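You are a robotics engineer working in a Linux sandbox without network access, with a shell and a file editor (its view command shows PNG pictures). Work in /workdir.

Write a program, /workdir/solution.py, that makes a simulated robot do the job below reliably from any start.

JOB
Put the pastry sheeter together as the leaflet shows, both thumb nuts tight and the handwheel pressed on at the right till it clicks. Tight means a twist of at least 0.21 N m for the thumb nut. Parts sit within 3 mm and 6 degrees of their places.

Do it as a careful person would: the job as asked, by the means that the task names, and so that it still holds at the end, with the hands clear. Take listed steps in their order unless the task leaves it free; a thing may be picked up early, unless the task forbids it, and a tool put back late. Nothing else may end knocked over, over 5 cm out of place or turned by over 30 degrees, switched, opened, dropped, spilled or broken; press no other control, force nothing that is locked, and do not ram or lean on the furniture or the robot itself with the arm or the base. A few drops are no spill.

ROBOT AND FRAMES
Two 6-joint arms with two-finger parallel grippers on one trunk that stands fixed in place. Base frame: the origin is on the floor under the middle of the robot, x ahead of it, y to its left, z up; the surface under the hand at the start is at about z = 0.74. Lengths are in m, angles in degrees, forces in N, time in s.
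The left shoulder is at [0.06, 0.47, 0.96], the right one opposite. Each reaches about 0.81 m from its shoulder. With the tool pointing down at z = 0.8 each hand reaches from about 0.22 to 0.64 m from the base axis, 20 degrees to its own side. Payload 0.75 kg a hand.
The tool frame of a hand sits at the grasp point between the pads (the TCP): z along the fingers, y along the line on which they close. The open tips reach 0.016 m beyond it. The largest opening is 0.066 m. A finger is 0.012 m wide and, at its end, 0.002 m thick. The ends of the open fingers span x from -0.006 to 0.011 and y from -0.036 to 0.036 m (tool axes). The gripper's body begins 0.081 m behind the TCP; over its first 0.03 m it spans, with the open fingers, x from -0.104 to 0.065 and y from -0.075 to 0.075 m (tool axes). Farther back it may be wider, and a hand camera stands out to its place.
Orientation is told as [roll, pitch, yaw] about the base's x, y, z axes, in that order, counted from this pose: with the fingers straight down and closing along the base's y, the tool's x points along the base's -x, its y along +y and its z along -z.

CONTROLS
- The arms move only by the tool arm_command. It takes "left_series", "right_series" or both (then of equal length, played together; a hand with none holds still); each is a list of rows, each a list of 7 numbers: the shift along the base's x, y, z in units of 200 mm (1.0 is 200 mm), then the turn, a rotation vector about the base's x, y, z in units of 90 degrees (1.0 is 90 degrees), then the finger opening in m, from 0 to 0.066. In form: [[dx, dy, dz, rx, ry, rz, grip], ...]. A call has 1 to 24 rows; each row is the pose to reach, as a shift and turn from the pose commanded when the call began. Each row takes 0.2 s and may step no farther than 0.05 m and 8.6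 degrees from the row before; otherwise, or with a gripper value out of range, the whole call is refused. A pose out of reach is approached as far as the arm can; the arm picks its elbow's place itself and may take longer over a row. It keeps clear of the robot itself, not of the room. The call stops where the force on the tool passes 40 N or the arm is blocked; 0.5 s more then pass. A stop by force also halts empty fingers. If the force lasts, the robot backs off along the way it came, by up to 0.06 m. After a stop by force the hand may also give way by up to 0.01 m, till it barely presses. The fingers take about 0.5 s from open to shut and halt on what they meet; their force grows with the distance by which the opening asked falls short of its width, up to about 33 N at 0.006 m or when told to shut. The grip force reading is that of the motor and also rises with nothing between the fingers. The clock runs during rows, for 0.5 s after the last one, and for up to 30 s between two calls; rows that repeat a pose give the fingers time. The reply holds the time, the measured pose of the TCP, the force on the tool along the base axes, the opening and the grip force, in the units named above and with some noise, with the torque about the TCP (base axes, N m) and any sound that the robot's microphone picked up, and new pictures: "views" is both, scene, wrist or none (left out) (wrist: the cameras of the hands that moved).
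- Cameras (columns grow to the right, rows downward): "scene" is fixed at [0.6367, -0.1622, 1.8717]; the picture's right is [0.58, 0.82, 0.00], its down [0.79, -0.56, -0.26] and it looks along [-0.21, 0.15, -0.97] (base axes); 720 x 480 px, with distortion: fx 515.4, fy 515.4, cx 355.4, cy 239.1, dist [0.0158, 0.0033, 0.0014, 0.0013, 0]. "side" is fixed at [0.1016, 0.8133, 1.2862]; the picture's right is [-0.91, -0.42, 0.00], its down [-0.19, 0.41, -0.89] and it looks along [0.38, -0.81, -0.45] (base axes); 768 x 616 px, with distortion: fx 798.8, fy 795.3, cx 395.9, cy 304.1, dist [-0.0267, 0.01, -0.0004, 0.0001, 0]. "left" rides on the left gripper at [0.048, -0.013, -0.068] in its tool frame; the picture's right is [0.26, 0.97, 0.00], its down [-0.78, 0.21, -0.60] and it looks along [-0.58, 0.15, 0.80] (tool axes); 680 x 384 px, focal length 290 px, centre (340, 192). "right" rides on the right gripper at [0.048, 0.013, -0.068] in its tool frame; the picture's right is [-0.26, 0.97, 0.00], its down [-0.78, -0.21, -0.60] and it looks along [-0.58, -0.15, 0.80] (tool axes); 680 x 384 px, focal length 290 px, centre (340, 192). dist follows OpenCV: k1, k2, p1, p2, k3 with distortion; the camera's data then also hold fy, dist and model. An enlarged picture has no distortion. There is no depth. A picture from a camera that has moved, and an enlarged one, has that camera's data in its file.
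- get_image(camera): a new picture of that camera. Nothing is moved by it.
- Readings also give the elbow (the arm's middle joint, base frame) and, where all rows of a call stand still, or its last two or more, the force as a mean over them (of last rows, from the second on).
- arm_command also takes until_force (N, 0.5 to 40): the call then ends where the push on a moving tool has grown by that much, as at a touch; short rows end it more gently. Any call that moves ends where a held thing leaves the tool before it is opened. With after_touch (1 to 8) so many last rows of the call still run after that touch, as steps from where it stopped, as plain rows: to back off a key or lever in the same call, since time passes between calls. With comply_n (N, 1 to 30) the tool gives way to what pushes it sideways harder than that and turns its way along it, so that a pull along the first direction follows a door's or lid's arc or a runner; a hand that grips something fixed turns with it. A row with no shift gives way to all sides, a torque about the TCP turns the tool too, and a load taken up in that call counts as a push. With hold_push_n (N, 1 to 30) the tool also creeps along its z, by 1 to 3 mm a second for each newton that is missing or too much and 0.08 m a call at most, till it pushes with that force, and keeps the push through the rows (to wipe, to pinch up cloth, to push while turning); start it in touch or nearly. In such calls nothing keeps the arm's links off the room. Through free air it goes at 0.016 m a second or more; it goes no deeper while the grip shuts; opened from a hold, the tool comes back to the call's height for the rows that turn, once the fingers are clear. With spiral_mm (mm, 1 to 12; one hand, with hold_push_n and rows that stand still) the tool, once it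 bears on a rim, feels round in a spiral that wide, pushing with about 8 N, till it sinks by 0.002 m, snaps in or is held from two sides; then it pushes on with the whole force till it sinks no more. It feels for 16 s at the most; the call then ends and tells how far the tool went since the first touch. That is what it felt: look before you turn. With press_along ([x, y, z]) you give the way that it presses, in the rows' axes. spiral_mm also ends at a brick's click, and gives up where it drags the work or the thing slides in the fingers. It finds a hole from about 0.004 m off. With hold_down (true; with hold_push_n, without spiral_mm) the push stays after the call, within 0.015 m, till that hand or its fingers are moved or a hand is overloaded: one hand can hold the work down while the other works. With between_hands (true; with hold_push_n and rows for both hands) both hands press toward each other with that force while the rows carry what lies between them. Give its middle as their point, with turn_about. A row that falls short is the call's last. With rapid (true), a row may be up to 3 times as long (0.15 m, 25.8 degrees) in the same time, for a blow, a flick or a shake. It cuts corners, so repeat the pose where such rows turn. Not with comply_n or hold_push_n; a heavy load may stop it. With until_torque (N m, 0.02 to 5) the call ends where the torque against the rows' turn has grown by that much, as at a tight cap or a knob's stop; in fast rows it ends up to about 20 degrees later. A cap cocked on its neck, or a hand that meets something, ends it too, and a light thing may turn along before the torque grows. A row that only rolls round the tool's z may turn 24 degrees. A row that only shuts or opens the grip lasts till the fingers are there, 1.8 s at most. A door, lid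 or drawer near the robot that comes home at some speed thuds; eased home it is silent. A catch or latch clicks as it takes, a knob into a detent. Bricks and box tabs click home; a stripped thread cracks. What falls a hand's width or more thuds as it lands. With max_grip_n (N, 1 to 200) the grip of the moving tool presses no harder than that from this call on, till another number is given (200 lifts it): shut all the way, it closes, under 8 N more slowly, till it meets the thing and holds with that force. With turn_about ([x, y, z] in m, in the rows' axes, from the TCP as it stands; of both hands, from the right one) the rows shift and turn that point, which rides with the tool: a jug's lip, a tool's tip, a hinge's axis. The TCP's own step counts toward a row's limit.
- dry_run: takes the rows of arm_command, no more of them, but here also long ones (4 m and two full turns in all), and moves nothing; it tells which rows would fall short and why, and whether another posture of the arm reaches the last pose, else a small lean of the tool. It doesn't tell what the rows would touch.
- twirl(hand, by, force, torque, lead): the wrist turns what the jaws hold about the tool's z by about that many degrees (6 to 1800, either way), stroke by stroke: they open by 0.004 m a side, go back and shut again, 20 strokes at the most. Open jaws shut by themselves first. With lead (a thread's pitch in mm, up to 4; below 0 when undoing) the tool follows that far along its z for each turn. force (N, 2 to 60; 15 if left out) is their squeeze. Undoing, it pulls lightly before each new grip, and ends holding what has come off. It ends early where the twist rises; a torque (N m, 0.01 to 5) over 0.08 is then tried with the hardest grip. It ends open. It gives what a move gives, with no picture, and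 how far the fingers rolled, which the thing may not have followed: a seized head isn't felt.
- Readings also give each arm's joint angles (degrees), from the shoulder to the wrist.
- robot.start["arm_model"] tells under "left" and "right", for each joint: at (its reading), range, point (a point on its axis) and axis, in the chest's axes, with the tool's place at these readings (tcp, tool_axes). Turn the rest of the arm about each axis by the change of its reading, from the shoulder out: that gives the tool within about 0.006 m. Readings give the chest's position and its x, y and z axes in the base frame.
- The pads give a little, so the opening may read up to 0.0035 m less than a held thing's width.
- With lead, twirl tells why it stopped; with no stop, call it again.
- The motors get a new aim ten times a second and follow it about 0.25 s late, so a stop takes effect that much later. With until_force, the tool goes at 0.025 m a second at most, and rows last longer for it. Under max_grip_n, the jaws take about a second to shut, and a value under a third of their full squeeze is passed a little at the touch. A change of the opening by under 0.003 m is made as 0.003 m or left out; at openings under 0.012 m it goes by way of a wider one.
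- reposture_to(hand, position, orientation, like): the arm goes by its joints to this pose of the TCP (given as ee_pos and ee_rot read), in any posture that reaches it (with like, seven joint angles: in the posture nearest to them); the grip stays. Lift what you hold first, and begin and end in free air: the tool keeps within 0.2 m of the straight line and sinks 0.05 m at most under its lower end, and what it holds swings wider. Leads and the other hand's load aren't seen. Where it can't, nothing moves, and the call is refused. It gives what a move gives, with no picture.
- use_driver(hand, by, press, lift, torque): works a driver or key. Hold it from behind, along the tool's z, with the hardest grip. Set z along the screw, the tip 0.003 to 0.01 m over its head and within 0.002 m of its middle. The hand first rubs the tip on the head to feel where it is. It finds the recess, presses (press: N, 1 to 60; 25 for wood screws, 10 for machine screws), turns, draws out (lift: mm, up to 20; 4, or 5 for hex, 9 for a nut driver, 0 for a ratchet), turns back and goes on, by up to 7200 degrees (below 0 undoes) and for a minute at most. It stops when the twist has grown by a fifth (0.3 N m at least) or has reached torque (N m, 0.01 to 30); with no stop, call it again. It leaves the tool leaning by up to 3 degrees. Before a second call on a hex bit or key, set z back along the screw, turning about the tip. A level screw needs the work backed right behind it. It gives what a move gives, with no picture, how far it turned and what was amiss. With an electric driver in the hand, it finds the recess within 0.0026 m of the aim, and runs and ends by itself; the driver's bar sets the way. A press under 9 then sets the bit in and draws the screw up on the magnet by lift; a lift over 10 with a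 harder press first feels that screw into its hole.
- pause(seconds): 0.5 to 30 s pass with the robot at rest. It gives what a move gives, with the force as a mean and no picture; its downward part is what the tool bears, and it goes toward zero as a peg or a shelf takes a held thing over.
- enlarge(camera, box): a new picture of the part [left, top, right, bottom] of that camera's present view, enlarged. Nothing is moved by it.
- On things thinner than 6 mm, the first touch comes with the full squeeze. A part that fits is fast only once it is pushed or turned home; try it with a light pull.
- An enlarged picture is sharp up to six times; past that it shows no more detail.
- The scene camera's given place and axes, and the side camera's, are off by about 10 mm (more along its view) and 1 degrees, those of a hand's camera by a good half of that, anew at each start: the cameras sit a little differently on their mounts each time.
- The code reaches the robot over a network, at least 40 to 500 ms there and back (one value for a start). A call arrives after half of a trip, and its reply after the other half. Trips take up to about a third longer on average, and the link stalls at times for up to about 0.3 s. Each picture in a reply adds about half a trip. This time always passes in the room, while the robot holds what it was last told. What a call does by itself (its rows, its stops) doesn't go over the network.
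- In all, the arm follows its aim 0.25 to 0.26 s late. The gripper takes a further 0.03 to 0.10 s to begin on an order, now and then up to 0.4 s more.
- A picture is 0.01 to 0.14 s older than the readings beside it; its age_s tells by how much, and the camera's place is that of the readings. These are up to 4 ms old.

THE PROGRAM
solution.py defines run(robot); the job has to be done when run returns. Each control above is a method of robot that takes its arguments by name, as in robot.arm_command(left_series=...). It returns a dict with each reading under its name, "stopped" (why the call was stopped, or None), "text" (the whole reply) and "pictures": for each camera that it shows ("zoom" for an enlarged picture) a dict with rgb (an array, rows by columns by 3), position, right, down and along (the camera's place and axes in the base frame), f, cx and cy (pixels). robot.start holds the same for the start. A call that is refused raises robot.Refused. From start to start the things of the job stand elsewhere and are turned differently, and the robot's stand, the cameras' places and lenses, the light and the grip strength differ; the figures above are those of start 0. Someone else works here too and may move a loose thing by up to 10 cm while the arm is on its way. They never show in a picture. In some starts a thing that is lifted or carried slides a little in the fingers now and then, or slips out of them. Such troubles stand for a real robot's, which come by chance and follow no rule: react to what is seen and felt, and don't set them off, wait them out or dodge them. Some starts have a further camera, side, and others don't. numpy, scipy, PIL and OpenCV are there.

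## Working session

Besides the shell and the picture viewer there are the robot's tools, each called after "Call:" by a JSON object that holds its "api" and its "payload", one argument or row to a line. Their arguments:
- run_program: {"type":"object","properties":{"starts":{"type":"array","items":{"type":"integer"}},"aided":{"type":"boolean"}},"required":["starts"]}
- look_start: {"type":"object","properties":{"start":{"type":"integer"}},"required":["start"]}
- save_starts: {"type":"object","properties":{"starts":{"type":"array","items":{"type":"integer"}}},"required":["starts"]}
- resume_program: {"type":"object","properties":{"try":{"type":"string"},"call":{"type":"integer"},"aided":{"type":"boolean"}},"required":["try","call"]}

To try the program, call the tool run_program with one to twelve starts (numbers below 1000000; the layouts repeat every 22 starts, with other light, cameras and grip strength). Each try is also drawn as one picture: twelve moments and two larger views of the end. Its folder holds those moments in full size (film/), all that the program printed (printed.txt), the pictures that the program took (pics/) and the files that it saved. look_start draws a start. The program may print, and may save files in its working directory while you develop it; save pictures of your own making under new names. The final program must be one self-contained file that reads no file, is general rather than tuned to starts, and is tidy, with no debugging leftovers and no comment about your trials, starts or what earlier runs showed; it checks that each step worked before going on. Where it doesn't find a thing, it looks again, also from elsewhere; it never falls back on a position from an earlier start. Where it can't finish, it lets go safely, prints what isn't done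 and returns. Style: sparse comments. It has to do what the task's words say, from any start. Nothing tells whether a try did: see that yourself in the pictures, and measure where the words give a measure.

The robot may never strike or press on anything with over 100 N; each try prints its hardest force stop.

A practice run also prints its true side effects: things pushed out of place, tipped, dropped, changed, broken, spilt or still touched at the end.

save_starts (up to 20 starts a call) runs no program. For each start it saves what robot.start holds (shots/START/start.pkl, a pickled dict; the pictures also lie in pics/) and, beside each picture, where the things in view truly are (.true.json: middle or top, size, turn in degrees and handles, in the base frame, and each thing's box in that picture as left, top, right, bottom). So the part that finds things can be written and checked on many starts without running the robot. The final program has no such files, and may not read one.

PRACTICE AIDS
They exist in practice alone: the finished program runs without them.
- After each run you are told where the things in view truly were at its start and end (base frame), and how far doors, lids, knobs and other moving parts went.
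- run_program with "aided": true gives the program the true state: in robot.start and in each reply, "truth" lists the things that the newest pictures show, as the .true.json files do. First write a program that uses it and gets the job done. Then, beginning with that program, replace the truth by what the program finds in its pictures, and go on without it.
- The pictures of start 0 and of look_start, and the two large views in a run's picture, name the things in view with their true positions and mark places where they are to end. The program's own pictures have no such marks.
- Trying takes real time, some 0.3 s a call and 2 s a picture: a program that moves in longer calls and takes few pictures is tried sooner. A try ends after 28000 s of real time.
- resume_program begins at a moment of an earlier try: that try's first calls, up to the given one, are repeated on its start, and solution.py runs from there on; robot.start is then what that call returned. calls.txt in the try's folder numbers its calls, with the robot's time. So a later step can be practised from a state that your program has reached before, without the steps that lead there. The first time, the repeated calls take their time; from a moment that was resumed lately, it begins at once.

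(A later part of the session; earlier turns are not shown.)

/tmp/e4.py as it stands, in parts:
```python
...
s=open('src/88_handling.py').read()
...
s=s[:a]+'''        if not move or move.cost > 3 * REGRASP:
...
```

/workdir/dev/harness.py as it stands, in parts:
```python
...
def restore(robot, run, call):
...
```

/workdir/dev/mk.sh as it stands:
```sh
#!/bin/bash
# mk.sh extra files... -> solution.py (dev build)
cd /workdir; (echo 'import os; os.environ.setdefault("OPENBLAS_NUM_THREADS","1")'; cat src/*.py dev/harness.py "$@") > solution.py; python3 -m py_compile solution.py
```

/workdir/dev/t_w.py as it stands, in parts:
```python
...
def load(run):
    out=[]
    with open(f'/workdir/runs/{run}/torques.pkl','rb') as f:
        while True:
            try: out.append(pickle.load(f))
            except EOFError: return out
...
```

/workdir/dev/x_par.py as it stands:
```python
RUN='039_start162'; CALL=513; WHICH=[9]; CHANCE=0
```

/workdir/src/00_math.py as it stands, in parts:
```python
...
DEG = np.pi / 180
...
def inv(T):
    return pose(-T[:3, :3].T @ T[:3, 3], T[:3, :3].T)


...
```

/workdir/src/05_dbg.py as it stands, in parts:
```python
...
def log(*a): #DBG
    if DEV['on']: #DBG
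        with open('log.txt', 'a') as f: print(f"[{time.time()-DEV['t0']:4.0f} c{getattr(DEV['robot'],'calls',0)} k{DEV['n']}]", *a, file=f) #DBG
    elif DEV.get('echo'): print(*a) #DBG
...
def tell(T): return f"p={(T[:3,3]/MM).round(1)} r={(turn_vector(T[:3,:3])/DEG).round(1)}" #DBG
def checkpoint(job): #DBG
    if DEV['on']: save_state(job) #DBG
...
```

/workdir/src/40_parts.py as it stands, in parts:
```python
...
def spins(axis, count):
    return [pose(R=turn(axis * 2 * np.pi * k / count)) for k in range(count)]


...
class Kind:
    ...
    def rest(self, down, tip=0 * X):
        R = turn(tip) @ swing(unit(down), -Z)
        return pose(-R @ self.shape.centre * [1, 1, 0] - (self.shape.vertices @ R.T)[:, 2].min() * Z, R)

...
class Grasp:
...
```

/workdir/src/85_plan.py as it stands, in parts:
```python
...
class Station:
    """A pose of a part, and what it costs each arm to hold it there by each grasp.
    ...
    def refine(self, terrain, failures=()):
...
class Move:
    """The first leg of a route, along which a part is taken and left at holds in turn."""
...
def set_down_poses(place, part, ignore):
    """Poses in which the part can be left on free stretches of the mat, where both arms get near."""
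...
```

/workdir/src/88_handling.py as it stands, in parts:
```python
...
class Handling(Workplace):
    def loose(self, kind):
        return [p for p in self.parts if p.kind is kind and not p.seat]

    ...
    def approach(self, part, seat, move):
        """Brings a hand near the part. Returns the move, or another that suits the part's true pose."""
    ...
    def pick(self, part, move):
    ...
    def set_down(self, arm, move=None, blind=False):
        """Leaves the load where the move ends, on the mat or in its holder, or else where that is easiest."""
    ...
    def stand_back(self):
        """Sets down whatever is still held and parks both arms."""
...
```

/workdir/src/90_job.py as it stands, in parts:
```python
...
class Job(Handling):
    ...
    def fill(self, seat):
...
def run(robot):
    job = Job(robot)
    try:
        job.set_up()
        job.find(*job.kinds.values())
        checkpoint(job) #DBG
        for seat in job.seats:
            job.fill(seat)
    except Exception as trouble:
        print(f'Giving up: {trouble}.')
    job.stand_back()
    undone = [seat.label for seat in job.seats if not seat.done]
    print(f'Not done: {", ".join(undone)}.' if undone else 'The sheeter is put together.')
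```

```bash
cd /workdir; cat src/85_plan.py; cat dev/harness.py; cat src/05_dbg.py
```

```text
# ---------------------------------------------------------------- choosing grasps

HOVER, REGRASP = 0.045, 7.0
CRAMPED = [16, 5, 1.2, 0.2, 0]


def backed_off(tools):
    """Tool poses drawn back from a grasp, half along the fingers and half upwards."""
    tools = np.array(tools)
    tools[..., :3, 3] += HOVER * unit(Z - tools[..., :3, 2])
    return tools


def room(terrain, T, width):
    """How cramped the open hand is at T and on its way there, and the opening that suits."""
    out = backed_off(T)[:3, 3] - T[:3, 3]
    best, shut = (np.inf, 0), apply(T, hand_points(width)[:2 * len(FINGER_POINTS)])
    for spare, penalty in ((13 * MM, 0), (6 * MM, 0.7)):
        opening = min(width + spare, WIDE)
        if best[0] > penalty:
            hand = apply(T, hand_points(opening))
            gaps = terrain.headroom(np.vstack([hand, shut, hand[::2] + 0.25 * out, hand[1::2] + 0.6 * out]))
            if gaps[0] > -2.5 * MM and terrain.clearance(np.vstack([hand[-len(PALM_POINTS):], hand[::2] + out])) > 2:
                best = min(best, (CRAMPED[(gaps >= 0).sum()] + penalty, opening))
    return best


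def blindness(arm, kind, grasp):
    """How uncertain the hand's camera leaves the ends of a part that is held by this grasp."""
    if arm not in grasp.doubts:
        fingers = Body(finger_shape(grasp.width), inv(arm.model.mount), margin=2.5 * MM)
        shot = Shot(grasp.T @ arm.model.mount, [arm.view], [fingers])
        P, t = shot.visible(arm.view, Body(kind.shape, pose()), (), 3)
        keep = arm.view.contains(arm.view.project(apply(inv(shot.T), P)), 15)
        sight = P[keep] - shot.T[:3, 3]
        g = unit(np.cross(t[keep], sight)) * arm.view.f / norm(sight, axis=1, keepdims=True)
        J = np.hstack([g, np.cross(P[keep], g)]) / 3
        covariance = np.linalg.inv(J.T @ J + gripped(pose(), grasp.T, 1))
        slopes = [lever(pose(), end)[:3] for end in kind.ends]
        grasp.doubts[arm] = np.sqrt(max(np.linalg.eigvalsh(A @ covariance @ A.T)[-1] for A in slopes))
    return grasp.doubts[arm]


class Station:
    """A pose of a part, and what it costs each arm to hold it there by each grasp.

    The costs leave out the obstacles until refine has been called. A part that is let go there settles at then."""

    def __init__(self, kind, T, grasps, arms, seat=None, askew=0.8, then=None):
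        self.grasps, self.arms, self.seat, self.exact, self.then = grasps, arms, seat, False, then or self
        poses = T @ (seat.turns if seat else kind.twins)
        tools = poses[:, None] @ np.array([g.T for g in grasps])
        sideways = np.array([bool(seat) and abs(g.T[2, 1]) > 0.9 and kind.long and g.width > 0.04 for g in grasps])
        twin, self.index = np.nonzero((tools[..., 2, 2] < -0.25) & (np.abs(tools[..., 2, 1]) < askew) | sideways)
        tools = tools[twin, self.index]
        floor = 0 if T[2, 3] > 0 and beyond_mat(T[:3, 3])[0] < -0.05 else BENCH
        above = (tools[:, 2, :3] @ HAND_CORNERS.T).min(1) + tools[:, 2, 3] > floor
        self.poses, self.tools, self.index = poses[twin[above]], tools[above], self.index[above]
        stops = [self.tools, backed_off(self.tools)]
        if seat:
            stops[1] = pose(-seat.way * (seat.gates[0] + 0.02)) @ self.tools
        self.strain = np.full((len(arms), len(self.tools)), np.inf)
        if len(self.tools):
            lean = (np.arccos(np.clip(-self.tools[:, 2, 2], -1, 1)) / (45 * DEG)) ** 2
            for i, arm in enumerate(arms):
                self.strain[i] = arm.postures(np.vstack(stops), kind.weight)[1].reshape(len(stops), -1).max(0)
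            self.strain = self.strain * (1 if seat else 0.6) + 0.4 * lean + (seat.awkwardness(self.poses) if seat else 0)
        self.openings, self.releases = np.zeros((2, len(self.tools)))
        self._tabulate()

    def _tabulate(self):
        self.costs = np.full((len(self.arms), len(self.grasps)), np.inf)
        for costs, strain in zip(self.costs, self.strain):
            np.minimum.at(costs, self.index, strain)

    def refine(self, terrain, failures=()):
        for arm, tool in failures:
            alike = np.abs(np.einsum('nij,ij->nj', self.tools[:, :3, 1:3], tool[:3, 1:3])).min(1)
            self.strain[self.arms.index(arm)] += 4 * alike ** 12
        rises = np.unique(np.array([0.1, 0.5, 1]) * self.seat.drop) if self.seat else [0]
        for k in np.flatnonzero(np.isfinite(self.strain).any(0)):
            best = np.inf
            for rise in rises:
                if best > 100 * rise:
                    T = moved(self.tools[k], -self.seat.way * rise) if rise else self.tools[k]
                    cost, opening = room(terrain, T, self.grasps[self.index[k]].width)
                    if cost + 100 * rise < best:
                        best, self.openings[k], self.releases[k] = cost + 100 * rise, opening, rise
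            for strain, arm in zip(self.strain, self.arms):
                strain[k] += best if terrain.clearance(arm.forearm(self.tools[k])) == 4 else np.inf
                if self.seat and self.seat.kind.long and np.isfinite(strain[k]):
                    strain[k] += 0.7 * np.log(max(blindness(arm, self.seat.kind, self.grasps[self.index[k]]) / MM, 1)) ** 2
        self.exact = True
        self._tabulate()
        return self

    def hold(self, arm, grasp):
        k = np.where(self.index == grasp, self.strain[arm], np.inf).argmin()
        return Hold(self.poses[k], self.tools[k], self.openings[k], self.releases[k], self.seat)


class Hold:
    """Where a part is taken or left, how wide the fingers open there, and how early they let go."""

    def __init__(self, T, tool, opening, release, seat):
        self.T, self.tool, self.opening, self.release, self.seat = T, tool, opening, release, seat


class Move:
    """The first leg of a route, along which a part is taken and left at holds in turn."""

    def __init__(self, arm, grasp, holds, cost, drop=0.0):
        self.arm, self.grasp, self.holds, self.cost, self.drop = arm, grasp, holds, cost, drop
        self.start, self.end = holds[:2]


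def set_down_poses(place, part, ignore):
    """Poses in which the part can be left on free stretches of the mat, where both arms get near."""
    kind, cell = part.kind, 5
    free = Terrain(place.bodies(part, *ignore) + [LEAFLET] + place.reserved).heights[1, ::cell, ::cell] < 0
    spare = cv2.distanceTransform(free.astype(np.uint8), cv2.DIST_L2, 5) * cell * MM
    xy = (np.mgrid[:free.shape[0], :free.shape[1]].transpose(1, 2, 0) * cell + CORNER) * MM
    inside = np.minimum(xy - np.array([MAT_X[0], MAT_Y[0]]) * MM, np.array([MAT_X[1], MAT_Y[1]]) * MM - xy).min(-1)
    spare[inside < (0.006 if kind.small else -0.02)] = 0
    far = np.array([norm(xy - arm.shoulder[:2], axis=-1) for arm in place.arms])
    rests = kind.rests[:3] if kind.small else kind.rests[:1]
    for heading in [h for rest in rests for h in kind.headings(rest, 12)]:
        foot = np.zeros((61, 61), np.uint8)
        foot[tuple(np.round(apply(heading, kind.skin)[:, :2] / (cell * MM)).astype(int).T + 30)] = 1
        gap = np.minimum(cv2.erode(spare, foot), 0.045)
        vacant = (gap > 0.009) & (inside > 0.02)
        for rating, count, apart in ((far.max(0) - 2 * gap, 7, 0.035), (np.abs(far - 0.5).min(0) - 3 * gap, 4, 0.12)):
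            for _ in range(count):
                if vacant.any():
                    spot = xy[vacant][rating[vacant].argmin()]
                    vacant &= norm(xy - spot, axis=-1) > apart
                    yield pose([*spot, 0]) @ heading


def plan(place, part, seat, holder=None, ignore=(), drop=0.0):
    """The next move that brings the part towards its seat, by way of the mat if need be, or None.

    Without a seat the part is only put aside, drop above the mat. With a holder it is in that arm's hand already."""
    kind, arms, terrain = part.kind, place.arms, place.terrain(part, *ignore)
    grasps = kind.grasps + ([Grasp(inv(holder.load.T), holder.width, 0)] if holder else [])
    grip, never = np.array([g.cost for g in grasps]), np.full((len(arms), len(grasps)), np.inf)
    goal = seat and Station(kind, seat.T, grasps, arms, seat).refine(terrain, seat.failures)
    if holder:
        start, first = None, never.copy()
        first[arms.index(holder), -1] = 0
    else:
        start = Station(kind, part.T, grasps, arms).refine(terrain, part.failures)
        first = start.costs + grip
    spots = []
    if np.isfinite(first).any() and (not goal or (first + goal.costs).min() > first.min() + (grip + goal.costs).min() + REGRASP):
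        leans = kind.leans if (holder.tool @ part.T if holder else part.T)[2, :3] @ kind.rests[0][2, :3] < 0.5 else []
        spots = [Station(kind, T, grasps, arms, askew=0.2) for T in kind.racked if goal]
        for T in set_down_poses(place, part, ignore):
            level = Station(kind, moved(T, drop * Z), grasps, arms, askew=0.6 if drop else 0.2 if goal else 0.3)
            spots += [level] + [Station(kind, T @ lean, grasps, arms, askew=0.6, then=level) for lean in leans]
    while True:
        leaving = np.array([s.costs for s in spots] + [never])
        taking = np.array([s.then.costs for s in spots] + [never]) + grip
        to_go, lying = [goal.costs if goal else never], []
        for _ in range(3):
            lying.append((taking + (to_go[-1] if goal else 0)).min((1, 2)) + REGRASP)
            to_go.append(np.minimum(to_go[-1], (leaving + lying[-1][:, None, None]).min(0)))
        total = first + to_go[-1]
        if np.isinf(total.min()):
            return None
        arm, grasp = held = np.unravel_index(total.argmin(), total.shape)
        route = [(start, held)]
        for k in (2, 1, 0):
            if to_go[k + 1][held] < to_go[k][held]:
                spot = (leaving[:, held[0], held[1]] + lying[k]).argmin()
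                route.append((spots[spot], held))
                held = np.unravel_index((taking[spot] + (to_go[k] if goal else 0)).argmin(), total.shape)
                route.append((spots[spot].then, held))
        if all(station.exact for station, _ in route[1:]):
            holds = [station and station.hold(*how) for station, how in route + [(goal, held)]]
            move = Move(arms[arm], grasps[grasp], holds, total.min(), drop)
            log(f' plan {seat.label if seat else kind.name + " aside"}: {move.arm.side} g{grasp} w{move.grasp.width/MM:.0f} cost {move.cost:.1f} via {len(route) // 2}', [round(float(s.costs[h]), 1) for s, h in route + [(goal, held)] if s], #DBG
                'tilt', [round(np.degrees(np.arccos(-(h.T @ move.grasp.T)[2, 2]))) for h in (move.start, move.end) if h], #DBG
                f'open {move.end.opening/MM:.0f} rel {move.end.release/MM:.0f}', tell(move.end.T) if route[1:] else '') #DBG
            return move
        for spot, _ in route[1:]:
            if not spot.exact:
                spot.refine(terrain)


def make_room(place, part, seat, limit):
    """A loose part that bars a route cheaper than limit, and the move that puts it aside."""
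    others = [p for p in place.parts if not p.seat and p is not part and p.kind.holder is None]
    wanted = plan(place, part, seat, ignore=others)
    if wanted:
        points = np.vstack([apply(h.tool, hand_points(h.opening)) for h in wanted.holds]
                           + [apply(h.T, part.kind.skin) for h in wanted.holds[1:-1:2]])
        others = [p for p in others if Terrain([p]).clearance(points[points[:, 2] > -5 * MM]) < 4]
        place.reserved = [Body(shape, T) for h in wanted.holds
                          for shape, T in ((part.shape, h.T), (PALM, h.tool), (finger_shape(WIDE), h.tool))]
        for other in others if wanted.cost + 3 * len(others) < limit else ():
            if move := plan(place, other, None):
                return other, move
    place.reserved = []
    return None, None


def guiding_hold(place, part, seat):
    """The arm and the hold that pinch the part's higher end right above its place in the seat."""
    end = max(apply(part.T, part.kind.ends), key=lambda point: point[2])
    station = Station(part.kind, moved(seat.T, (end - seat.T[:3, 3]) * Z), part.kind.guides, place.arms)
    station.strain[:, norm(station.tools[:, :3, 3] - end, axis=1) > part.shape.radius] = np.inf
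    costs = station.refine(place.terrain(part)).costs
    arm, grasp = np.unravel_index(costs.argmin(), costs.shape)
    if np.isinf(costs[arm, grasp]):
        raise Trouble(f'no hand can guide the {seat.label}')
    log(f' guide {place.arms[arm].side} {costs[arm, grasp]:.1f}', tell(station.hold(arm, grasp).tool)) #DBG
    return place.arms[arm], station.hold(arm, grasp)


def pressing_pose(place, wheel):
    """The arm and its tool pose that set the shut fingertips on the middle of the wheel most stiffly."""
    angles = np.array(list(itertools.product(range(-45, 46, 15), range(35, 81, 5), range(0, 360, 15))))
    tools = np.tile(np.eye(4), (len(angles), 1, 1))
    tools[:, :3, :3] = Rotation.from_euler('ZXZ', angles, True).as_matrix() @ DOWN
    tools[:, :3, 3] = apply(wheel.T, -8 * MM * Y) - tools[:, :3, :3] @ TIP
    terrain, hand, best = place.terrain(wheel), hand_points(0), (np.inf, None, None)
    for arm in place.arms:
        arm.fix = np.eye(4)
        costs = np.maximum(*(arm.postures(pose(y * Y) @ tools)[1] for y in (-0.05, 0.01))) + 4 * (1 - tools[:, 1, 2] ** 2)
        for k in np.argsort(costs):
            if costs[k] >= best[0]:
                break
            points = apply(tools[k], hand[hand[:, 2] < 8 * MM])
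            level = min(terrain.clearance(points), (wheel.distance(points).min() > MARGINS).sum())
            if level and terrain.clearance(arm.forearm(tools[k])) == 4 and costs[k] + CRAMPED[level] < best[0]:
                best = costs[k] + CRAMPED[level], arm, tools[k]
                log(' pressing', arm.side, angles[k], f'{costs[k]:.1f} level {level}') #DBG
    if best[1] is None:
        raise Trouble('no hand can press on the handwheel')
    return best[1:]


def widest_stroke(place, nut, seat):
    """The arm and its tool poses that turn a seated nut farthest clockwise, leaning least."""
    terrain, best = place.terrain(nut), (-np.inf, None, None)
    for arm, tilt in itertools.product(place.arms, range(-60, 66, 5)):
        arm.fix = np.eye(4)
        grasp = at(0, 0, 12.5, turn(Y * tilt * DEG) @ DOWN) @ at(-3, 0, -10)
        tools = np.array([seat.T @ inv(spin) @ grasp for spin in spins(Z, 48)] * 2)
        q, cost = arm.postures(tools)
        cost = np.maximum(cost, arm.postures(pose(0.03 * Z) @ tools)[1])
        for k in np.flatnonzero(cost[:48] < 4):
            if terrain.clearance(apply(tools[k], hand_points(0.042))) < 2 or terrain.clearance(arm.forearm(tools[k])) < 4:
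                cost[k::48] = np.inf
        for first, count in itertools.product(range(48), range(8, 12)):
            run = slice(first, first + count)
            pace = np.abs(np.diff(q[run], axis=0)).max() / (7.5 * DEG)
            if cost[run].max() < 4 and pace < 2.5:
                rating = 4 * np.log(count) - cost[run].max() - pace - (tilt / 40) ** 2 - (tilt < 0)
                best = max(best, (rating, arm, tools[run]), key=lambda b: b[0])
    if best[1] is None:
        raise Trouble(f'no hand can turn the {seat.label}')
    log(f' stroke {best[1].side} {best[0]:.1f} n {len(best[2])} tilt', round(np.degrees(np.arccos(-best[2][0][2, 2]))), 'cam up', best[2][0][2, 0] > 0) #DBG
    return best[1:]


import traceback
class Rec:
    def __init__(self, robot):
        self.__dict__.update(r=robot, start=robot.start, Refused=robot.Refused, calls=0, last=robot.start)
    def __getattr__(self, name):
        f = getattr(self.r, name)
        def call(**k):
            self.calls += 1
            out = f(**k)
            if 'time' in out and 'left_ee_pos' in out: self.last = out
            if 'heard' in out.get('text', '') or out.get('stopped'):
                log('   !', name, out.get('stopped'), [l for l in out.get('text', '').split('\n') if 'heard' in l])
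            return out
        return call
def harness(body):
    def run(robot):
        cv2.setNumThreads(1)
        robot = Rec(robot); DEV.update(on=True, robot=robot)
        try: body(robot)
        except Exception:
            log(traceback.format_exc()); print(traceback.format_exc()[-500:])
        import resource; log('END cpu', round(time.process_time()), 'rss', resource.getrusage(0).ru_maxrss>>10)
    return run
ARM_STATE = ('q', 'aim', 'grip', 'sag', 'band', 'unsure', 'fix', 'width', 'opening')
def slim(start):
    s = {k: v for k, v in start.items() if k != 'pictures'}
    s['pictures'] = {n: {k: v for k, v in p.items() if k != 'rgb'} for n, p in start['pictures'].items()}
    return s
def save_state(job):
    r = DEV['robot']
    d = dict(start=slim(r.start), scene=job.scene, calls=r.calls, done=[s.done for s in job.seats],
             parts=[(p.name, p.T, job.seats.index(p.seat) if p.seat else None) for p in job.parts],
             arms=[dict({k: getattr(a, k) for k in ARM_STATE}, adrift=a.adrift, base0=a.model.base0, x=a.model.x, cov=a.model.covariance,
                        sightings=a.model.sightings, load=a.load and (a.load.name, a.load.T)) for a in job.arms])
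    pickle.dump(d, open(f'ck_{r.calls}.pkl', 'wb')); log('checkpoint', r.calls)
def restore(robot, run, call):
    import glob
    d = pickle.load(open(sorted(glob.glob(f'/workdir/runs/{run}*/ck_{call}.pkl'), key=len)[0], 'rb'))
    robot.start, robot.calls = d['start'], d['calls']
    for side in ('left', 'right'): robot.start['pictures'][side]['rgb'] = np.zeros((384, 680, 3), np.uint8)
    robot.start['pictures']['scene']['rgb'] = np.zeros((480, 720, 3), np.uint8)
    job = Job(robot); job.scene = d['scene']; job.arms = []
    for name, T, seat in d['parts']:
        p = Part(job.kinds[name], T); p.seat = None if seat is None else job.seats[seat]; job.parts.append(p)
    for i, s in enumerate(job.seats): s.done = d['done'][i] if 'done' in d else any(p.seat is s for p in job.parts)
    for side, s in zip(('left', 'right'), d['arms']):
        a = Arm(robot, side, s['base0']); job.arms.append(a)
        for k in ARM_STATE: setattr(a, k, s[k])
        a.model._use(s['x']); a.model.covariance, a.model.sightings = s['cov'], s['sightings']
        a.adrift = s.get('adrift', False); job.trunk = Body(TRUNK, a.model.base, 'trunk')
        a.load = s['load'] and Part(job.kinds[s['load'][0]], s['load'][1])
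    return job
import pickle, time, os #DBG
np.set_printoptions(suppress=True, precision=2, linewidth=170) #DBG
UNITS = np.repeat([MM, DEG], 3) #DBG
DEV = {'on': False, 'n': 0, 't0': time.time(), 'robot': None} #DBG
def log(*a): #DBG
    if DEV['on']: #DBG
        with open('log.txt', 'a') as f: print(f"[{time.time()-DEV['t0']:4.0f} c{getattr(DEV['robot'],'calls',0)} k{DEV['n']}]", *a, file=f) #DBG
    elif DEV.get('echo'): print(*a) #DBG
def keep(tag, shot, bodies, others=()): #DBG
    if not DEV['on']: return #DBG
    os.makedirs('keep', exist_ok=True); DEV['n'] += 1 #DBG
    def pack(b): return (b.kind.name if hasattr(b, 'kind') else b.name, b.T.copy(), b.margin, b.shape.corners if b.name in ('fingers', 'load', 'palm', 'forearm') else None) #DBG
    views = [(cv2.imencode('.jpg', v.rgb[..., ::-1], [1, 97, cv2.IMWRITE_JPEG_SAMPLING_FACTOR, cv2.IMWRITE_JPEG_SAMPLING_FACTOR_444])[1], v.f, v.c) for v in shot.views] #DBG
    pickle.dump(dict(tag=tag, T=shot.T.copy(), views=views, riders=[pack(b) for b in shot.riders], bodies=[pack(b) for b in bodies], others=[pack(b) for b in others]), open(f"keep/{DEV['n']:03d}.pkl", 'wb')) #DBG
def tell(T): return f"p={(T[:3,3]/MM).round(1)} r={(turn_vector(T[:3,:3])/DEG).round(1)}" #DBG
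def checkpoint(job): #DBG
    if DEV['on']: save_state(job) #DBG
def moves(arm, before, path, aims, ways, free): #DBG
    if not DEV['on']: return #DBG
    with open('moves.pkl', 'ab') as f: pickle.dump(dict(call=DEV['robot'].calls, side=arm.side, before=before, path=path, aims=aims, ways=ways, free=free, q=arm.q, sag=arm.sag.copy(), band=arm.band.copy(), load=arm.load and arm.load.name, force=arm.reply[arm.side + '_contact_force'], miss=offset(arm.model.tool(arm.q), arm.model.tool(path[-1]))), f) #DBG
STOP_AT = () #DBG
class Halt(Exception): pass #DBG
def torques(arm): #DBG
    if not DEV['on'] or arm.reply['stopped']: return #DBG
    w = np.r_[arm.reply[arm.side + '_contact_force'], arm.reply[arm.side + '_moment']] #DBG
    load, arm.load = arm.load, None; own = arm.play(arm.q)[0] - arm.sag; arm.load = load #DBG
    with open('torques.pkl', 'ab') as f: pickle.dump(dict(call=DEV['robot'].calls, side=arm.side, aim=arm.aim, q=arm.q, own=own, tau=arm.chain.jacobian(arm.q)[1].T @ w, w=w, load=load and load.name), f) #DBG
```

```bash
cd /workdir; cat src/40_parts.py; cat dev/lv.sh; cat dev/t_lw.py
```

```text
# ---------------------------------------------------------------- the kit

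SIDES = (-1, 1)
RESCUE = 8
BENCH = -15 * MM
MAT_X, MAT_Y = (-207, 138), (-428, 428)


def at(x, y, z, R=None):
    return pose(np.array([x, y, z]) * MM, R)


def spins(axis, count):
    return [pose(R=turn(axis * 2 * np.pi * k / count)) for k in range(count)]


def frame_shape():
    s = Shape().box((-85, 85), (-100, 100), (3, 15), 1.7)
    for i, j in itertools.product(SIDES, SIDES):
        s.lathe((62 * i, 78 * j, 0), Z, [(15, 7), (75.1, 7)])
        s.lathe((62 * i, 78 * j, 0), Z, [(75.1, 3.5), (84, 3.5), (87, 1.2)], rings=[0])
        s.prism(1, (78.1 * j, 91.9 * j), [(12.1 * i, 15), (29.9 * i, 15), (29.9 * i, 134.9),
                                          (13.8 * i, 134.9), (12.1 * i, 131.7)])
        s.box((23.8 * i, 27.1 * i), (30.2 * j, 59.8 * j), (15, 20.7))
    for j in SIDES:
        s.box((-12.1, 12.1), (78.1 * j, 91.9 * j), (15, 40))
        s.lathe((-21 * j, 85 * j, 0), Z, [(134.9, 3.85), (153.6, 3.85), (155.1, 2.9)], rings=[0, 2])
        s.box((-33.4, -29.9), (73.1 * j, 80.5 * j), (90, 130))
        s.box((-42.3, -38.4), (73.1 * j, 84.4 * j), (90, 124))
        s.box((-38.4, -29.9), (80.5 * j, 84.4 * j), (90, 126))
        s.box((-38.4, -33.4), (73.1 * j, 80.5 * j), (90, 94))
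    return s.done()


def holder_shape():
    s = Shape()
    for i, j in itertools.product(SIDES, SIDES):
        for x in (10, 90):
            s.solid(list(itertools.product((x + 6.5 * i, x + 10.5 * i), (287 + 83 * j, 293 + 83 * j), (0, 26))))
        s.solid(list(itertools.product((-170 + 2 * i, -170 + 6 * i), (55 * j - 6, 55 * j + 6), (0, 13))))
        s.solid(list(itertools.product((-168, -127), (-190 + 8 * j, -190 + 12 * j), (0, 15))))
        s.solid(list(itertools.product((-147.5 + 24 * i, -147.5 + 34 * i), (-198, -182), (0, 10))))
    for y in (-300, -375):
        s.solid(list(itertools.product((-163, -157), (y - 3, y + 3), (0, 9))))
    s.solid(list(itertools.product((-100, -49), (205, 375), (0, 7.5))))
    return s.done()


def block_shape(height, notch=None):
    s = Shape(0.35)
    solid = notch or height
    for ends, w in (((-10.35, -7.5), 16.95), ((-7.5, 7.5), 11.5), ((7.5, 10.35), 16.95)):
        s.prism(1, ends, [(x * i, z) for i in SIDES for x, z in ((w - 1.7, 0), (w, 2.3), (w, solid))])
        for i in SIDES if notch else ():
            s.prism(1, ends, [(6.5 * i, notch), (w * i, notch), (w * i, height),
                              (8.35 * i, height), (6.5 * i, height - 3.1)])
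    return s.done()


def roller_shape(spline):
    s = Shape().lathe((0, 0, 0), Y, [(-73.4, 16.8), (-71.5, 19), (71.5, 19), (73.4, 16.8)])
    for j in SIDES:
        s.lathe((0, 0, 0), Y * j, [(73.4, 5.95), (99.9, 5.95)])
    if spline:
        s.lathe((0, 0, 0), -Y, [(99.9, 4.2), (112, 4.2), (116, 2.5)], rings=[2])
    return s.done()


def table_shape():
    s = Shape().box((-27.9, 27.9), (-65.9, 65.9), (10, 12.5))
    for i in SIDES:
        s.box((-27.9, 27.9), (63.4 * i, 65.9 * i), (12.5, 23))
        s.box((24.6 * i, 27 * i), (-60.4, 60.4), (0, 10))
        s.box((-11.8, 11.8), (65.9 * i, 88.8 * i), (10, 12.5))
        s.ring((0, 78 * i, 12.5), Z, 4.3).ring((0, 78 * i, 10), Z, 4.6)
    return s.done()


def pan_shape():
    s = Shape()
    s.solid(list(itertools.product((-19.3, 19.3), (-71.9, 71.9), (0, 2))))
    for i, (out, half, along) in itertools.product(SIDES, ((X, 22.3, 71.9 * Y), (Y, 74.9, 19.3 * X))):
        foot = np.outer(SIDES, along) + i * half * out
        rim, wall = foot + 15.9 * Z, 3 * i * out
        s.solid(np.vstack([foot, rim, foot - wall, rim - wall]))
        s.edge(*foot, -Z, i * out, 2.6)
        s.edge(*rim, Z, i * out, 0.9)
        s.edge(*rim - wall, Z, -i * out, 1.3)
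    return s.done()


def bridge_shape():
    s = Shape().box((-30, 30), (-96, 96), (0, 5.8)).box((-7, 7), (-34.8, 34.8), (5.8, 27.7), 2.8)
    return s.ring((-21, 85, 5.8), Z, 4.55).ring((21, -85, 5.8), Z, 4.55).done()


def nut_shape():
    def core(*fineness):
        return Shape(*fineness).lathe((0, 0, 0), Z, [(0, 9), (5, 9)]).ring((0, 0, 18), Z, 4.35).ring((0, 0, 0), Z, 5.35)

    s = core(0.35, 0.45).lathe((0, 0, 0), Z, [(5.8, 14.15), (6.5, 14.8), (17.2, 14.8), (18, 14.15)], rings=[0, 3])
    teeth = core(0.3, 0.15).lathe((0, 0, 0), Z, [(5.5, 13.2), (6.5, 14.2), (17, 14.2), (18, 13.2)], [], False)
    rim = np.array(spins(Z, 48))[:, :3, 0] * np.resize([15, 14.2], (48, 1))
    normals = unit(np.cross(rim - np.roll(rim, 1, 0), Z))
    for k, out in enumerate(normals):
        for z, face in ((5.5, -Z), (18, Z)):
            teeth.edge(*0.935 * rim[[k - 1, k]] + z * Z, face, unit(face + out))
            teeth.edge(*rim[[k - 1, k]] + z * Z - face, out, unit(face + out))
        if k % 2 == 0:
            teeth.edge(rim[k] + 9 * Z, rim[k] + 14 * Z, out, normals[k + 1])
    s.fine = teeth.done()
    return s.done()


def wheel_shape():
    s = Shape().lathe((0, 0, 0), Y, [(-7, 35), (-4, 38), (4, 38), (7, 35)])
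    s.lathe((0, 0, 0), Y, [(7, 11), (15, 11)], rings=[1])
    s.lathe((31, 0, 0), Y, [(-32, 3.7), (-28, 5.8), (-20, 5.8), (-7, 3.5)], rings=[0])
    s.ring((0, 7, 0), Y, 29).ring((0, -7, 0), Y, 29).ring((0, -7.1, 0), Y, 11)
    return s.ring((0, 15, 0), Y, 5.95).done()


FRAME = Body(frame_shape(), pose(), 'frame')
MAT = Body(Shape(2).box(MAT_X, MAT_Y, (-15, 0), 2).done(), pose(), 'mat')
HOLDERS = Body(holder_shape(), pose(), 'holders', 1.5 * MM)
LEAFLET = Body(Shape().prism(1, (-340, 260), [(168, -15), (340, -15), (340, 225), (262, 225)]).done(), pose(), 'leaflet')
TRUNK = Shape().box((-50, 170), (-592, 592), (600, 822)).done()


class Kind:
    """A kind of part. twins leave it looking the same; downs are the ways it can lie.

    It can be carried by its grasps, and only steered by its guides."""

    def __init__(self, name, colour, shape, twins, downs, holder=None, weight=0.4):
        self.name, self.colour, self.shape, self.twins = name, colour, shape, np.array(twins)
        self.holder, self.weight, self.fall = holder, weight, None
        self.skin = skin(shape.corners, 2.5 * MM)
        self.small, self.long = shape.radius < 0.035, shape.radius > 0.07
        self.ends = np.outer(SIDES, Y) * shape.high[:, 1].max() * self.long
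        self.rests = [self.rest(down) for down in downs]
        self.grasps, self.guides, self.racked, self.leans = [], [], [], []

    def rest(self, down, tip=0 * X):
        R = turn(tip) @ swing(unit(down), -Z)
        return pose(-R @ self.shape.centre * [1, 1, 0] - (self.shape.vertices @ R.T)[:, 2].min() * Z, R)

    def lean_on(self, edge, angle):
        """Adds the poses, tipped up over an edge of its foot, from which it falls on its feet."""
        tipped = self.rest(-self.rests[0][2, :3], np.cross(Z, unit(edge)) * angle * DEG)
        self.leans += list(self.twins @ inv(self.rests[0]) @ moved(tipped, edge * MM * (1 - np.cos(angle * DEG))))

    def attitudes(self):
        """Rests with every side down, some 20 degrees apart."""
        downs = [-Z]
        for down in unit(np.random.default_rng(0).normal(size=(1500, 3))):
            if (self.twins[:, :3, :3] @ down @ np.transpose(downs)).max() < np.cos(19 * DEG):
                downs.append(down)
        return [self.rest(down) for down in downs]

    def likeness(self, A, B):
        """The twin of pose A that is turned least from B, and that angle."""
        twins = A @ self.twins
        cosines = (np.einsum('nij,ij->n', twins[:, :3, :3], B[:3, :3]) - 1) / 2
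        return twins[cosines.argmax()], np.arccos(np.clip(cosines.max(), -1, 1))

    def headings(self, rest, count):
        """The rest turned about the vertical in count steps, without those that look the same."""
        poses = []
        for spin in spins(Z, count):
            if not poses or self.likeness(spin @ rest, poses[0])[1] > np.pi / count:
                poses.append(spin @ rest)
            else:
                break
        return poses

    def pinch(self, closing, width, places, tilts, depth=0.0, cost=0.0, down=-Z):
        """Adds grasps whose fingertips reach depth past one of the places. From short of it they feel for the ground."""
        for point, tilt, flip in itertools.product(places, tilts, SIDES):
            y, z = closing * flip, turn(closing * tilt * DEG) @ down
            x = np.cross(y, z)
            T = at(*(np.array(point) + (depth - 16) * z - 3 * x), np.column_stack([x, y, z]))
            points = hand_points((width + 5) * MM)
            if self.shape.distance(apply(T, np.vstack([points, points[::2] - 0.012 * Z]))).min() > 0.8 * MM:
                arm = np.array(point) * MM - self.shape.centre
                droop = self.weight * abs(np.cross(arm, closing)[2]) / 0.06
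                self.grasps.append(Grasp(T, width * MM, cost + 15 * norm(arm) + droop ** 2, depth < 0))
        return self


class Part(Body):
    def __init__(self, kind, T):
        super().__init__(kind.shape, T, kind.name)
        self.kind, self.seat, self.parting, self.score = kind, None, None, 0
        self.failures, self.tries, self.missed = [], 0, False

    @property
    def level(self):
        return np.abs(self.T[2, :3]).max() > np.cos(3 * DEG)


class Grasp:
    def __init__(self, T, width, cost, groping=False):
        self.T, self.width, self.cost, self.groping, self.doubts = T, width, cost, groping, {}


def make_kinds():
    around, leaning, halves = range(-180, 180, 15), range(-60, 61, 15), spins(Z, 2)
    kinds = []
    for name, colour, height, notch, levels in (('lower bearing', 'warm', 26.7, 14.3, (9,)),
                                                ('gap block', 'green', 41, 28.5, (13, 22)),
                                                ('top block', 'black', 26.8, None, (11, 17))):
        block = Kind(name, colour, block_shape(height, notch), halves, (-Z, Y, X, Z))
        block.pinch(Y, 20.7, [(x, 0, z) for x in (-5, 0, 5) for z in levels], around)
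        kinds.append(block.pinch(X, 33.9, [(0, 9, height * share) for share in (0.45, 0.7)], around, 3.5, cost=0.5))
    steel = Kind('steel roller', 'steel', roller_shape(True), spins(Y, 24), [-Z], at(10, 290, 22.6), 4.8)
    wood = Kind('wooden roller', 'warm', roller_shape(False),
                [a @ b for a in spins(Y, 24) for b in halves], [-Z], at(90, 290, 22.6), 3.2)
    for roller, ahead in ((steel, 12), (wood, 20)):
        places = [(0, y, 0) for y in (-ahead, 0, ahead)]
        kinds.append(roller.pinch(X, 37, places, leaning, 8).pinch(X, 37.5, places, leaning, 4, cost=1))
    table = Kind('dough table', 'steel', table_shape(), halves, (-Z, Z, X), weight=1.4)
    table.guides, table.grasps = table.pinch(X, 23.6, [(0, -81, 11)], leaning, 5).grasps, []
    table.pinch(X, 55.5, [(0, y, 8) for y in (0, -20, -40)], around, 2).lean_on(89 * Y, 68)
    for tilt in range(-60, 61, 10):
        table.pinch(Y, 2.5, [(x, -64.65, 14 + 5.2 * abs(np.sin(tilt * DEG))) for x in (-20, 0, 20)],
                    [tilt], cost=1)
    pan = Kind('flour pan', 'warm', pan_shape(), halves, (-Z, Z, X))
    pan.pinch(X, 44.8, [(0, 0, 9), (0, -20, 9)], around, 2.5)
    pan.pinch(X, 44.8, [(0, -35, 12), (0, -50, 12)], leaning, 2.5, cost=0.5)
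    pan.pinch(X, 2.6, [(21.1, y, 8) for y in (-20, 0, 20)] + [(21.1, y, 9.5) for y in (-42, 42)], leaning, cost=1)
    pan.pinch(Y, 2.6, [(x, -73.5, 10) for x in (-8, 8)], (-45, 45), cost=RESCUE).lean_on(75 * Y, 68)
    pan.pinch(Z, 15.9, [(-19, 0, 8)], leaning, 5, RESCUE, X).lean_on(22 * X, 58)
    guard = Kind('finger guard', 'warm', Shape().box((-1.55, 1.55), (-79.6, 79.6), (-22.5, 22.5), 0.5).done(),
                 [a @ b for a in spins(Y, 2) for b in halves], [X, -Z], at(-170, 0, 22.5))
    guard.pinch(X, 3.1, [(0, y, z) for y in (0, -12, -24, -36, -46) for z in (4, 10)], leaning)
    # The hand's camera has to see one end of the guard.
    guard.grasps = [g for g in guard.grasps if apply(inv(g.T), guard.ends - 0.01 * Z)[:, 0].max() < 0.037]
    guard.pinch(Z, 45, [(0, y, 0) for y in (0, 20, 40)], range(-45, 46, 15), -5, RESCUE, X).racked = [guard.holder]
    bridge = Kind('bridge plate', 'steel', bridge_shape(), halves, [-Z, (1, 0, 1.08)], at(-74.5, 290, 8.5), 3.2)
    bridge.pinch(X, 14, [(0, y, 13) for y in (0, -14)], leaning)
    bridge.pinch(Z, 5.8, [(-18, 0, 2.9)], leaning, 0, RESCUE, X).lean_on(30 * X, 58)
    nut = Kind('thumb nut', 'warm', nut_shape(), spins(Z, 24), (-Z, X, Z))
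    nut.pinch(Y, 28.5, [(0, 0, 12)], range(-70, 71, 10), 3.5)
    nut.pinch(Y, 28.5, [(0, 0, 9)], range(-180, 180, 10), 3, cost=0.5)
    wheel = Kind('handwheel', 'warm', wheel_shape(), [pose()], [Y, (-0.38, -1, 0)], at(-147.6, -190, 38.2), 1.6)
    for tilt in around:
        wheel.pinch(Y, 14, [turn(Y * tilt * DEG) @ Z * 31], [tilt], 2)
    for spin in spins(Y, 12)[:6]:
        wheel.pinch(spin[:3, 0], 11.6, [(31, -23, 0)], leaning, 5, RESCUE, Y)
        wheel.pinch(spin[:3, 0], 22, [(0, 12.5, 0)], leaning, 1.5, RESCUE, -Y)
    for edge in (-X, Y, -Y):
        wheel.lean_on(38 * edge, 77)
    wheel.racked = [wheel.holder @ half @ spin for half in halves for spin in spins(Y, 12) if spin[2, 0] > -0.1]
    return {kind.name: kind for kind in kinds + [table, pan, guard, bridge, nut, wheel]}


class Seat:
    """A place in the sheeter.

    A part goes in along way, meets guides at the distances gates before the end and may slide
    the last drop. It halts short of the end if it then has to be screwed or pressed home.
    lean points to a guide that is taller than the one opposite; along free there are no guides.
    A part that goes in tilted is pushed by snug towards its low side."""

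    def __init__(self, kind, label, T, gates, drop=0.0, short=0.0, way=-Z, turns=None, lean=0 * X, free=0 * X,
                 leeway=5, snug=0.0):
        self.kind, self.label, self.T, self.done, self.failures = kind, label, T, False, []
        self.gates, self.drop, self.short = np.atleast_1d(gates) * MM, drop * MM, short * MM
        self.way, self.lean, self.free, self.leeway, self.snug = way, lean * MM, free, leeway * DEG, snug * MM
        self.turns, self.screwed = kind.twins if turns is None else np.array(turns), short > 0 > way[2]
        self.axle = unit(turn_vector(self.turns[2, :3, :3])) if len(self.turns) >= 24 else 0 * X

    def nearest(self, T):
        """The seated pose that is turned least from T."""
        home = self.kind.likeness(self.T, T)[0]
        if self.axle.any():
            home[:3, :3] = swing(T[:3, :3] @ self.axle, home[:3, :3] @ self.axle) @ T[:3, :3]
        return home

    def distance(self, T):
        """How far a part in pose T still has to go."""
        return (self.T[:3, 3] - T[:3, 3]) @ self.way

    def catches(self, T):
        """Whether a part in pose T is home at one end and held up near the gate at the other."""
        gaps = np.sort(norm(apply(T, self.kind.ends) - apply(self.nearest(T), self.kind.ends), axis=1))
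        return gaps[0] < 0.5 * self.gates[0] < gaps[1] < 1.3 * self.gates[0]

    def awkwardness(self, poses):
        """The cost of letting the part go in poses that lean away from the seat's."""
        axis = self.T[:3, :3].T @ self.way
        upright = self.kind.holder is None
        return upright * (np.arccos(np.minimum(poses[:, :3, :3] @ axis @ self.way, 1)) / self.leeway) ** 2


def make_seats(kinds):
    def pair(name, z, entry, drop):
        return [Seat(kinds[name], f'{side} {name}', at(0, 85 * j, z), entry, drop)
                for side, j in (('left', 1), ('right', -1))]

    def single(name, T, *rest, **more):
        return Seat(kinds[name], name, T, *rest, **more)

    def rocked(axis, pivot, angles):
        """Leaning poses from which a part falls into place."""
        return [a @ moved(pose(), np.r_[0, 0, 0, axis * angle * DEG], np.array(pivot) * MM) @ b
                for angle in angles for a in spins(Z, 2 if angle else 1) for b in spins(Z, 2)]

    return [single('flour pan', at(0, 0, 15), (120, 6), 2.5, turns=rocked(Y, (22.4, 0, 1.5), (0, 7, 14, 21, 28)),
                   free=Y, leeway=11, snug=2),
            *pair('lower bearing', 40, 95, 18),
            single('steel roller', at(0, 0, 60.3), 21.5, 6),
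            *pair('gap block', 66.7, 68, 18),
            single('wooden roller', at(0, 0, 101.2), 21.5, 6),
            *pair('top block', 107.7, 27, 12),
            *(Seat(kinds['dough table'], f'{side} dough table', at(x, 0, 65.1), 12, 6,
                   turns=rocked(X, (0, -78, 11), (0, 6, 12))) for side, x in (('back', 62), ('front', -62))),
            single('finger guard', at(-35.9, 0, 116.5), 30, 17, lean=X),
            single('bridge plate', at(0, 0, 135), 20, 6),
            Seat(kinds['thumb nut'], 'left thumb nut', at(-21, 85, 140.8), 14.3, short=7.3),
            Seat(kinds['thumb nut'], 'right thumb nut', at(21, -85, 140.8), 14.3, short=7.3),
            single('handwheel', at(0, -114.5, 60.3), 16.5, 5, 1, Y, spins(Y, 24))]


#!/bin/bash
# lv.sh run from to : log lines between two calls
awk -v a=$2 -v b=$3 '{ if (match($0,/ c[0-9]+ k/)) { c=substr($0,RSTART+2,RLENGTH-4)+0; if (c>=a && c<=b) print } }' /workdir/runs/$1/log.txt | sed 's/ sd \[.*//; s/^\[ *[0-9]* /[/; s/  */ /g' | grep -v "${4:-checkpoint}" | cut -c1-${5:-140}
from core import *
import re
def wheel_job(run):
    l=[l for l in open(f'/workdir/runs/{run}/log.txt') if '== handwheel' in l][0]
    c=int(re.search(r' ?c(\d+) ',l).group(1)); return job_at(run,c),c
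if __name__=='__main__':
    import core
    msgs=[]
    core.log=lambda *a: msgs.append(' '.join(map(str,a)))
    for run in sys.argv[1:]:
        job,c=wheel_job(run); seat=job.seats[-1]; w=job.loose(seat.kind)[0]
        print(run,c)
        for r,rest in enumerate(w.kind.rests):
            out=[]
            for a in range(0,360,45):
                w.T=at(13,-228,0,turn(Z*a*DEG))@rest
                m=plan(job,w,seat)
                out.append(f'{m.cost:.0f}/{len(m.holds)//2-1}/w{m.grasp.width/MM:.0f}' if m else '--')
            print(' rest',r,*out)
```

```bash
cd /workdir; cat > dev/x_rack.py <<'E'
PATIENCE = 6
@harness
def run(robot):
    job = restore(robot, RUN, CALL)
    seat = job.seats[-1]; kind = seat.kind
    rng = np.random.default_rng(1)
    def take():
        w = job.loose(kind)[0]
        st = Station(kind, w.T, kind.grasps, job.arms).refine(job.terrain(w))
        c = st.costs + np.array([g.cost for g in kind.grasps]) + rng.uniform(0, 1.5, st.costs.shape)
        a, g = np.unravel_index(c.argmin(), c.shape)
        move = Move(job.arms[a], kind.grasps[g], [st.hold(a, g)] * 2, 0)
        log('TEST take', job.arms[a].side, g, c.min())
        job.pick(w, job.approach(w, seat, move)); return next(a for a in job.arms if a.load)
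    def leave(arm, poses, askew):
        grasp, best, terrain = Grasp(inv(arm.load.T), arm.width, 0), [], job.terrain()
        a = job.arms.index(arm)
        for T in poses:
            st = Station(kind, T, [grasp], job.arms, askew=askew).refine(terrain)
            if np.isfinite(st.costs[a, 0]): best.append((st.costs[a, 0] + rng.uniform(0, 2), st.hold(a, 0)))
        c, hold = min(best, key=lambda b: b[0]); log('TEST leave', c, tell(hold.T), tell(hold.tool))
        job.set_down(arm, Move(arm, grasp, [None, hold], 0))
    try:
        for _ in range(RACKS):
            leave(take(), kind.racked, 0.2)
        arm = take()
        lean = kind.rest(-X * np.cos(20 * DEG) - Y * np.sin(20 * DEG))
        spots = list(set_down_poses(job, arm.load, ()))
        leave(arm, [T @ inv(kind.rests[0]) @ lean @ s for T in spots for s in spins(Y, 12) if s[0, 0] > -0.1], 0.5)
        checkpoint(job)
        job.fill(seat)
    except Trouble as t: print('Giving up', t)
    job.stand_back()
E
echo "RUN='036_start154'; CALL=737; RACKS=4" > dev/x_par.py; dev/mk.sh dev/x_par.py dev/x_rack.py; ls runs | tail -5; ls runs | grep 036_start154
```

```text
040_start1118
040_start1119
040_start1120
041_start154
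042_start162
036_start154
```

Call:
{"api": "resume_program", "payload": {
  "try": "036_start154",
  "call": 737
}}

```text
start 154: the program ran to its end; ended at 1690 s after 93 calls; force stops 0; side effects: none; picture: runs/043_start154/film.png
truly, at the start (base frame, m): flour pan middle [0.354, -0.331, 0.763], turned -101.0 degrees; lower bearing middle [0.406, 0.236, 0.768], turned -177.0 degrees; lower bearing middle [0.351, 0.205, 0.768], turned -1.0 degrees; gap block middle [0.431, 0.154, 0.775], turned 113.0 degrees; gap block middle [0.521, 0.404, 0.775], turned -32.0 degrees; top block middle [0.497, 0.126, 0.768], turned -110.0 degrees; top block middle [0.426, 0.355, 0.768], turned 93.0 degrees; steel roller middle [0.563, 0.251, 0.777], turned -11.0 degrees; wooden roller middle [0.643, 0.244, 0.777], turned -11.0 degrees; dough table middle [0.439, -0.317, 0.766], turned -101.0 degrees; dough table middle [0.488, -0.439, 0.766], turned -102.0 degrees; finger guard middle [0.331, 0.011, 0.777], turned -101.0 degrees; bridge plate middle [0.482, 0.276, 0.777], turned -101.0 degrees; thumb nut middle [0.282, -0.285, 0.764], turned -101.0 degrees; thumb nut middle [0.354, -0.45, 0.749], turned 172.0 degrees; handwheel middle [0.314, -0.188, 0.793], turned -11.0 degrees
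truly, at the end (base frame, m): flour pan middle [0.499, -0.022, 0.778], turned 79.0 degrees; lower bearing middle [0.515, 0.06, 0.808], turned -101.0 degrees; gap block middle [0.515, 0.061, 0.842], turned -101.0 degrees; top block middle [0.515, 0.06, 0.876], turned -101.0 degrees; steel roller middle [0.496, -0.033, 0.815], turned -11.0 degrees; wooden roller middle [0.498, -0.023, 0.856], turned -12.0 degrees; dough table middle [0.559, -0.035, 0.832], turned -101.0 degrees; dough table middle [0.438, -0.011, 0.832], turned 78.0 degrees; finger guard middle [0.463, -0.015, 0.871], turned -101.0 degrees; bridge plate middle [0.499, -0.024, 0.904], turned -101.0 degrees; thumb nut middle [0.494, 0.064, 0.905], turned 138.0 degrees; thumb nut middle [0.502, -0.11, 0.905], turned -85.0 degrees; handwheel middle [0.317, -0.143, 0.792], turned -12.0 degrees
Giving up the handwheel has shifted in the fingers
```

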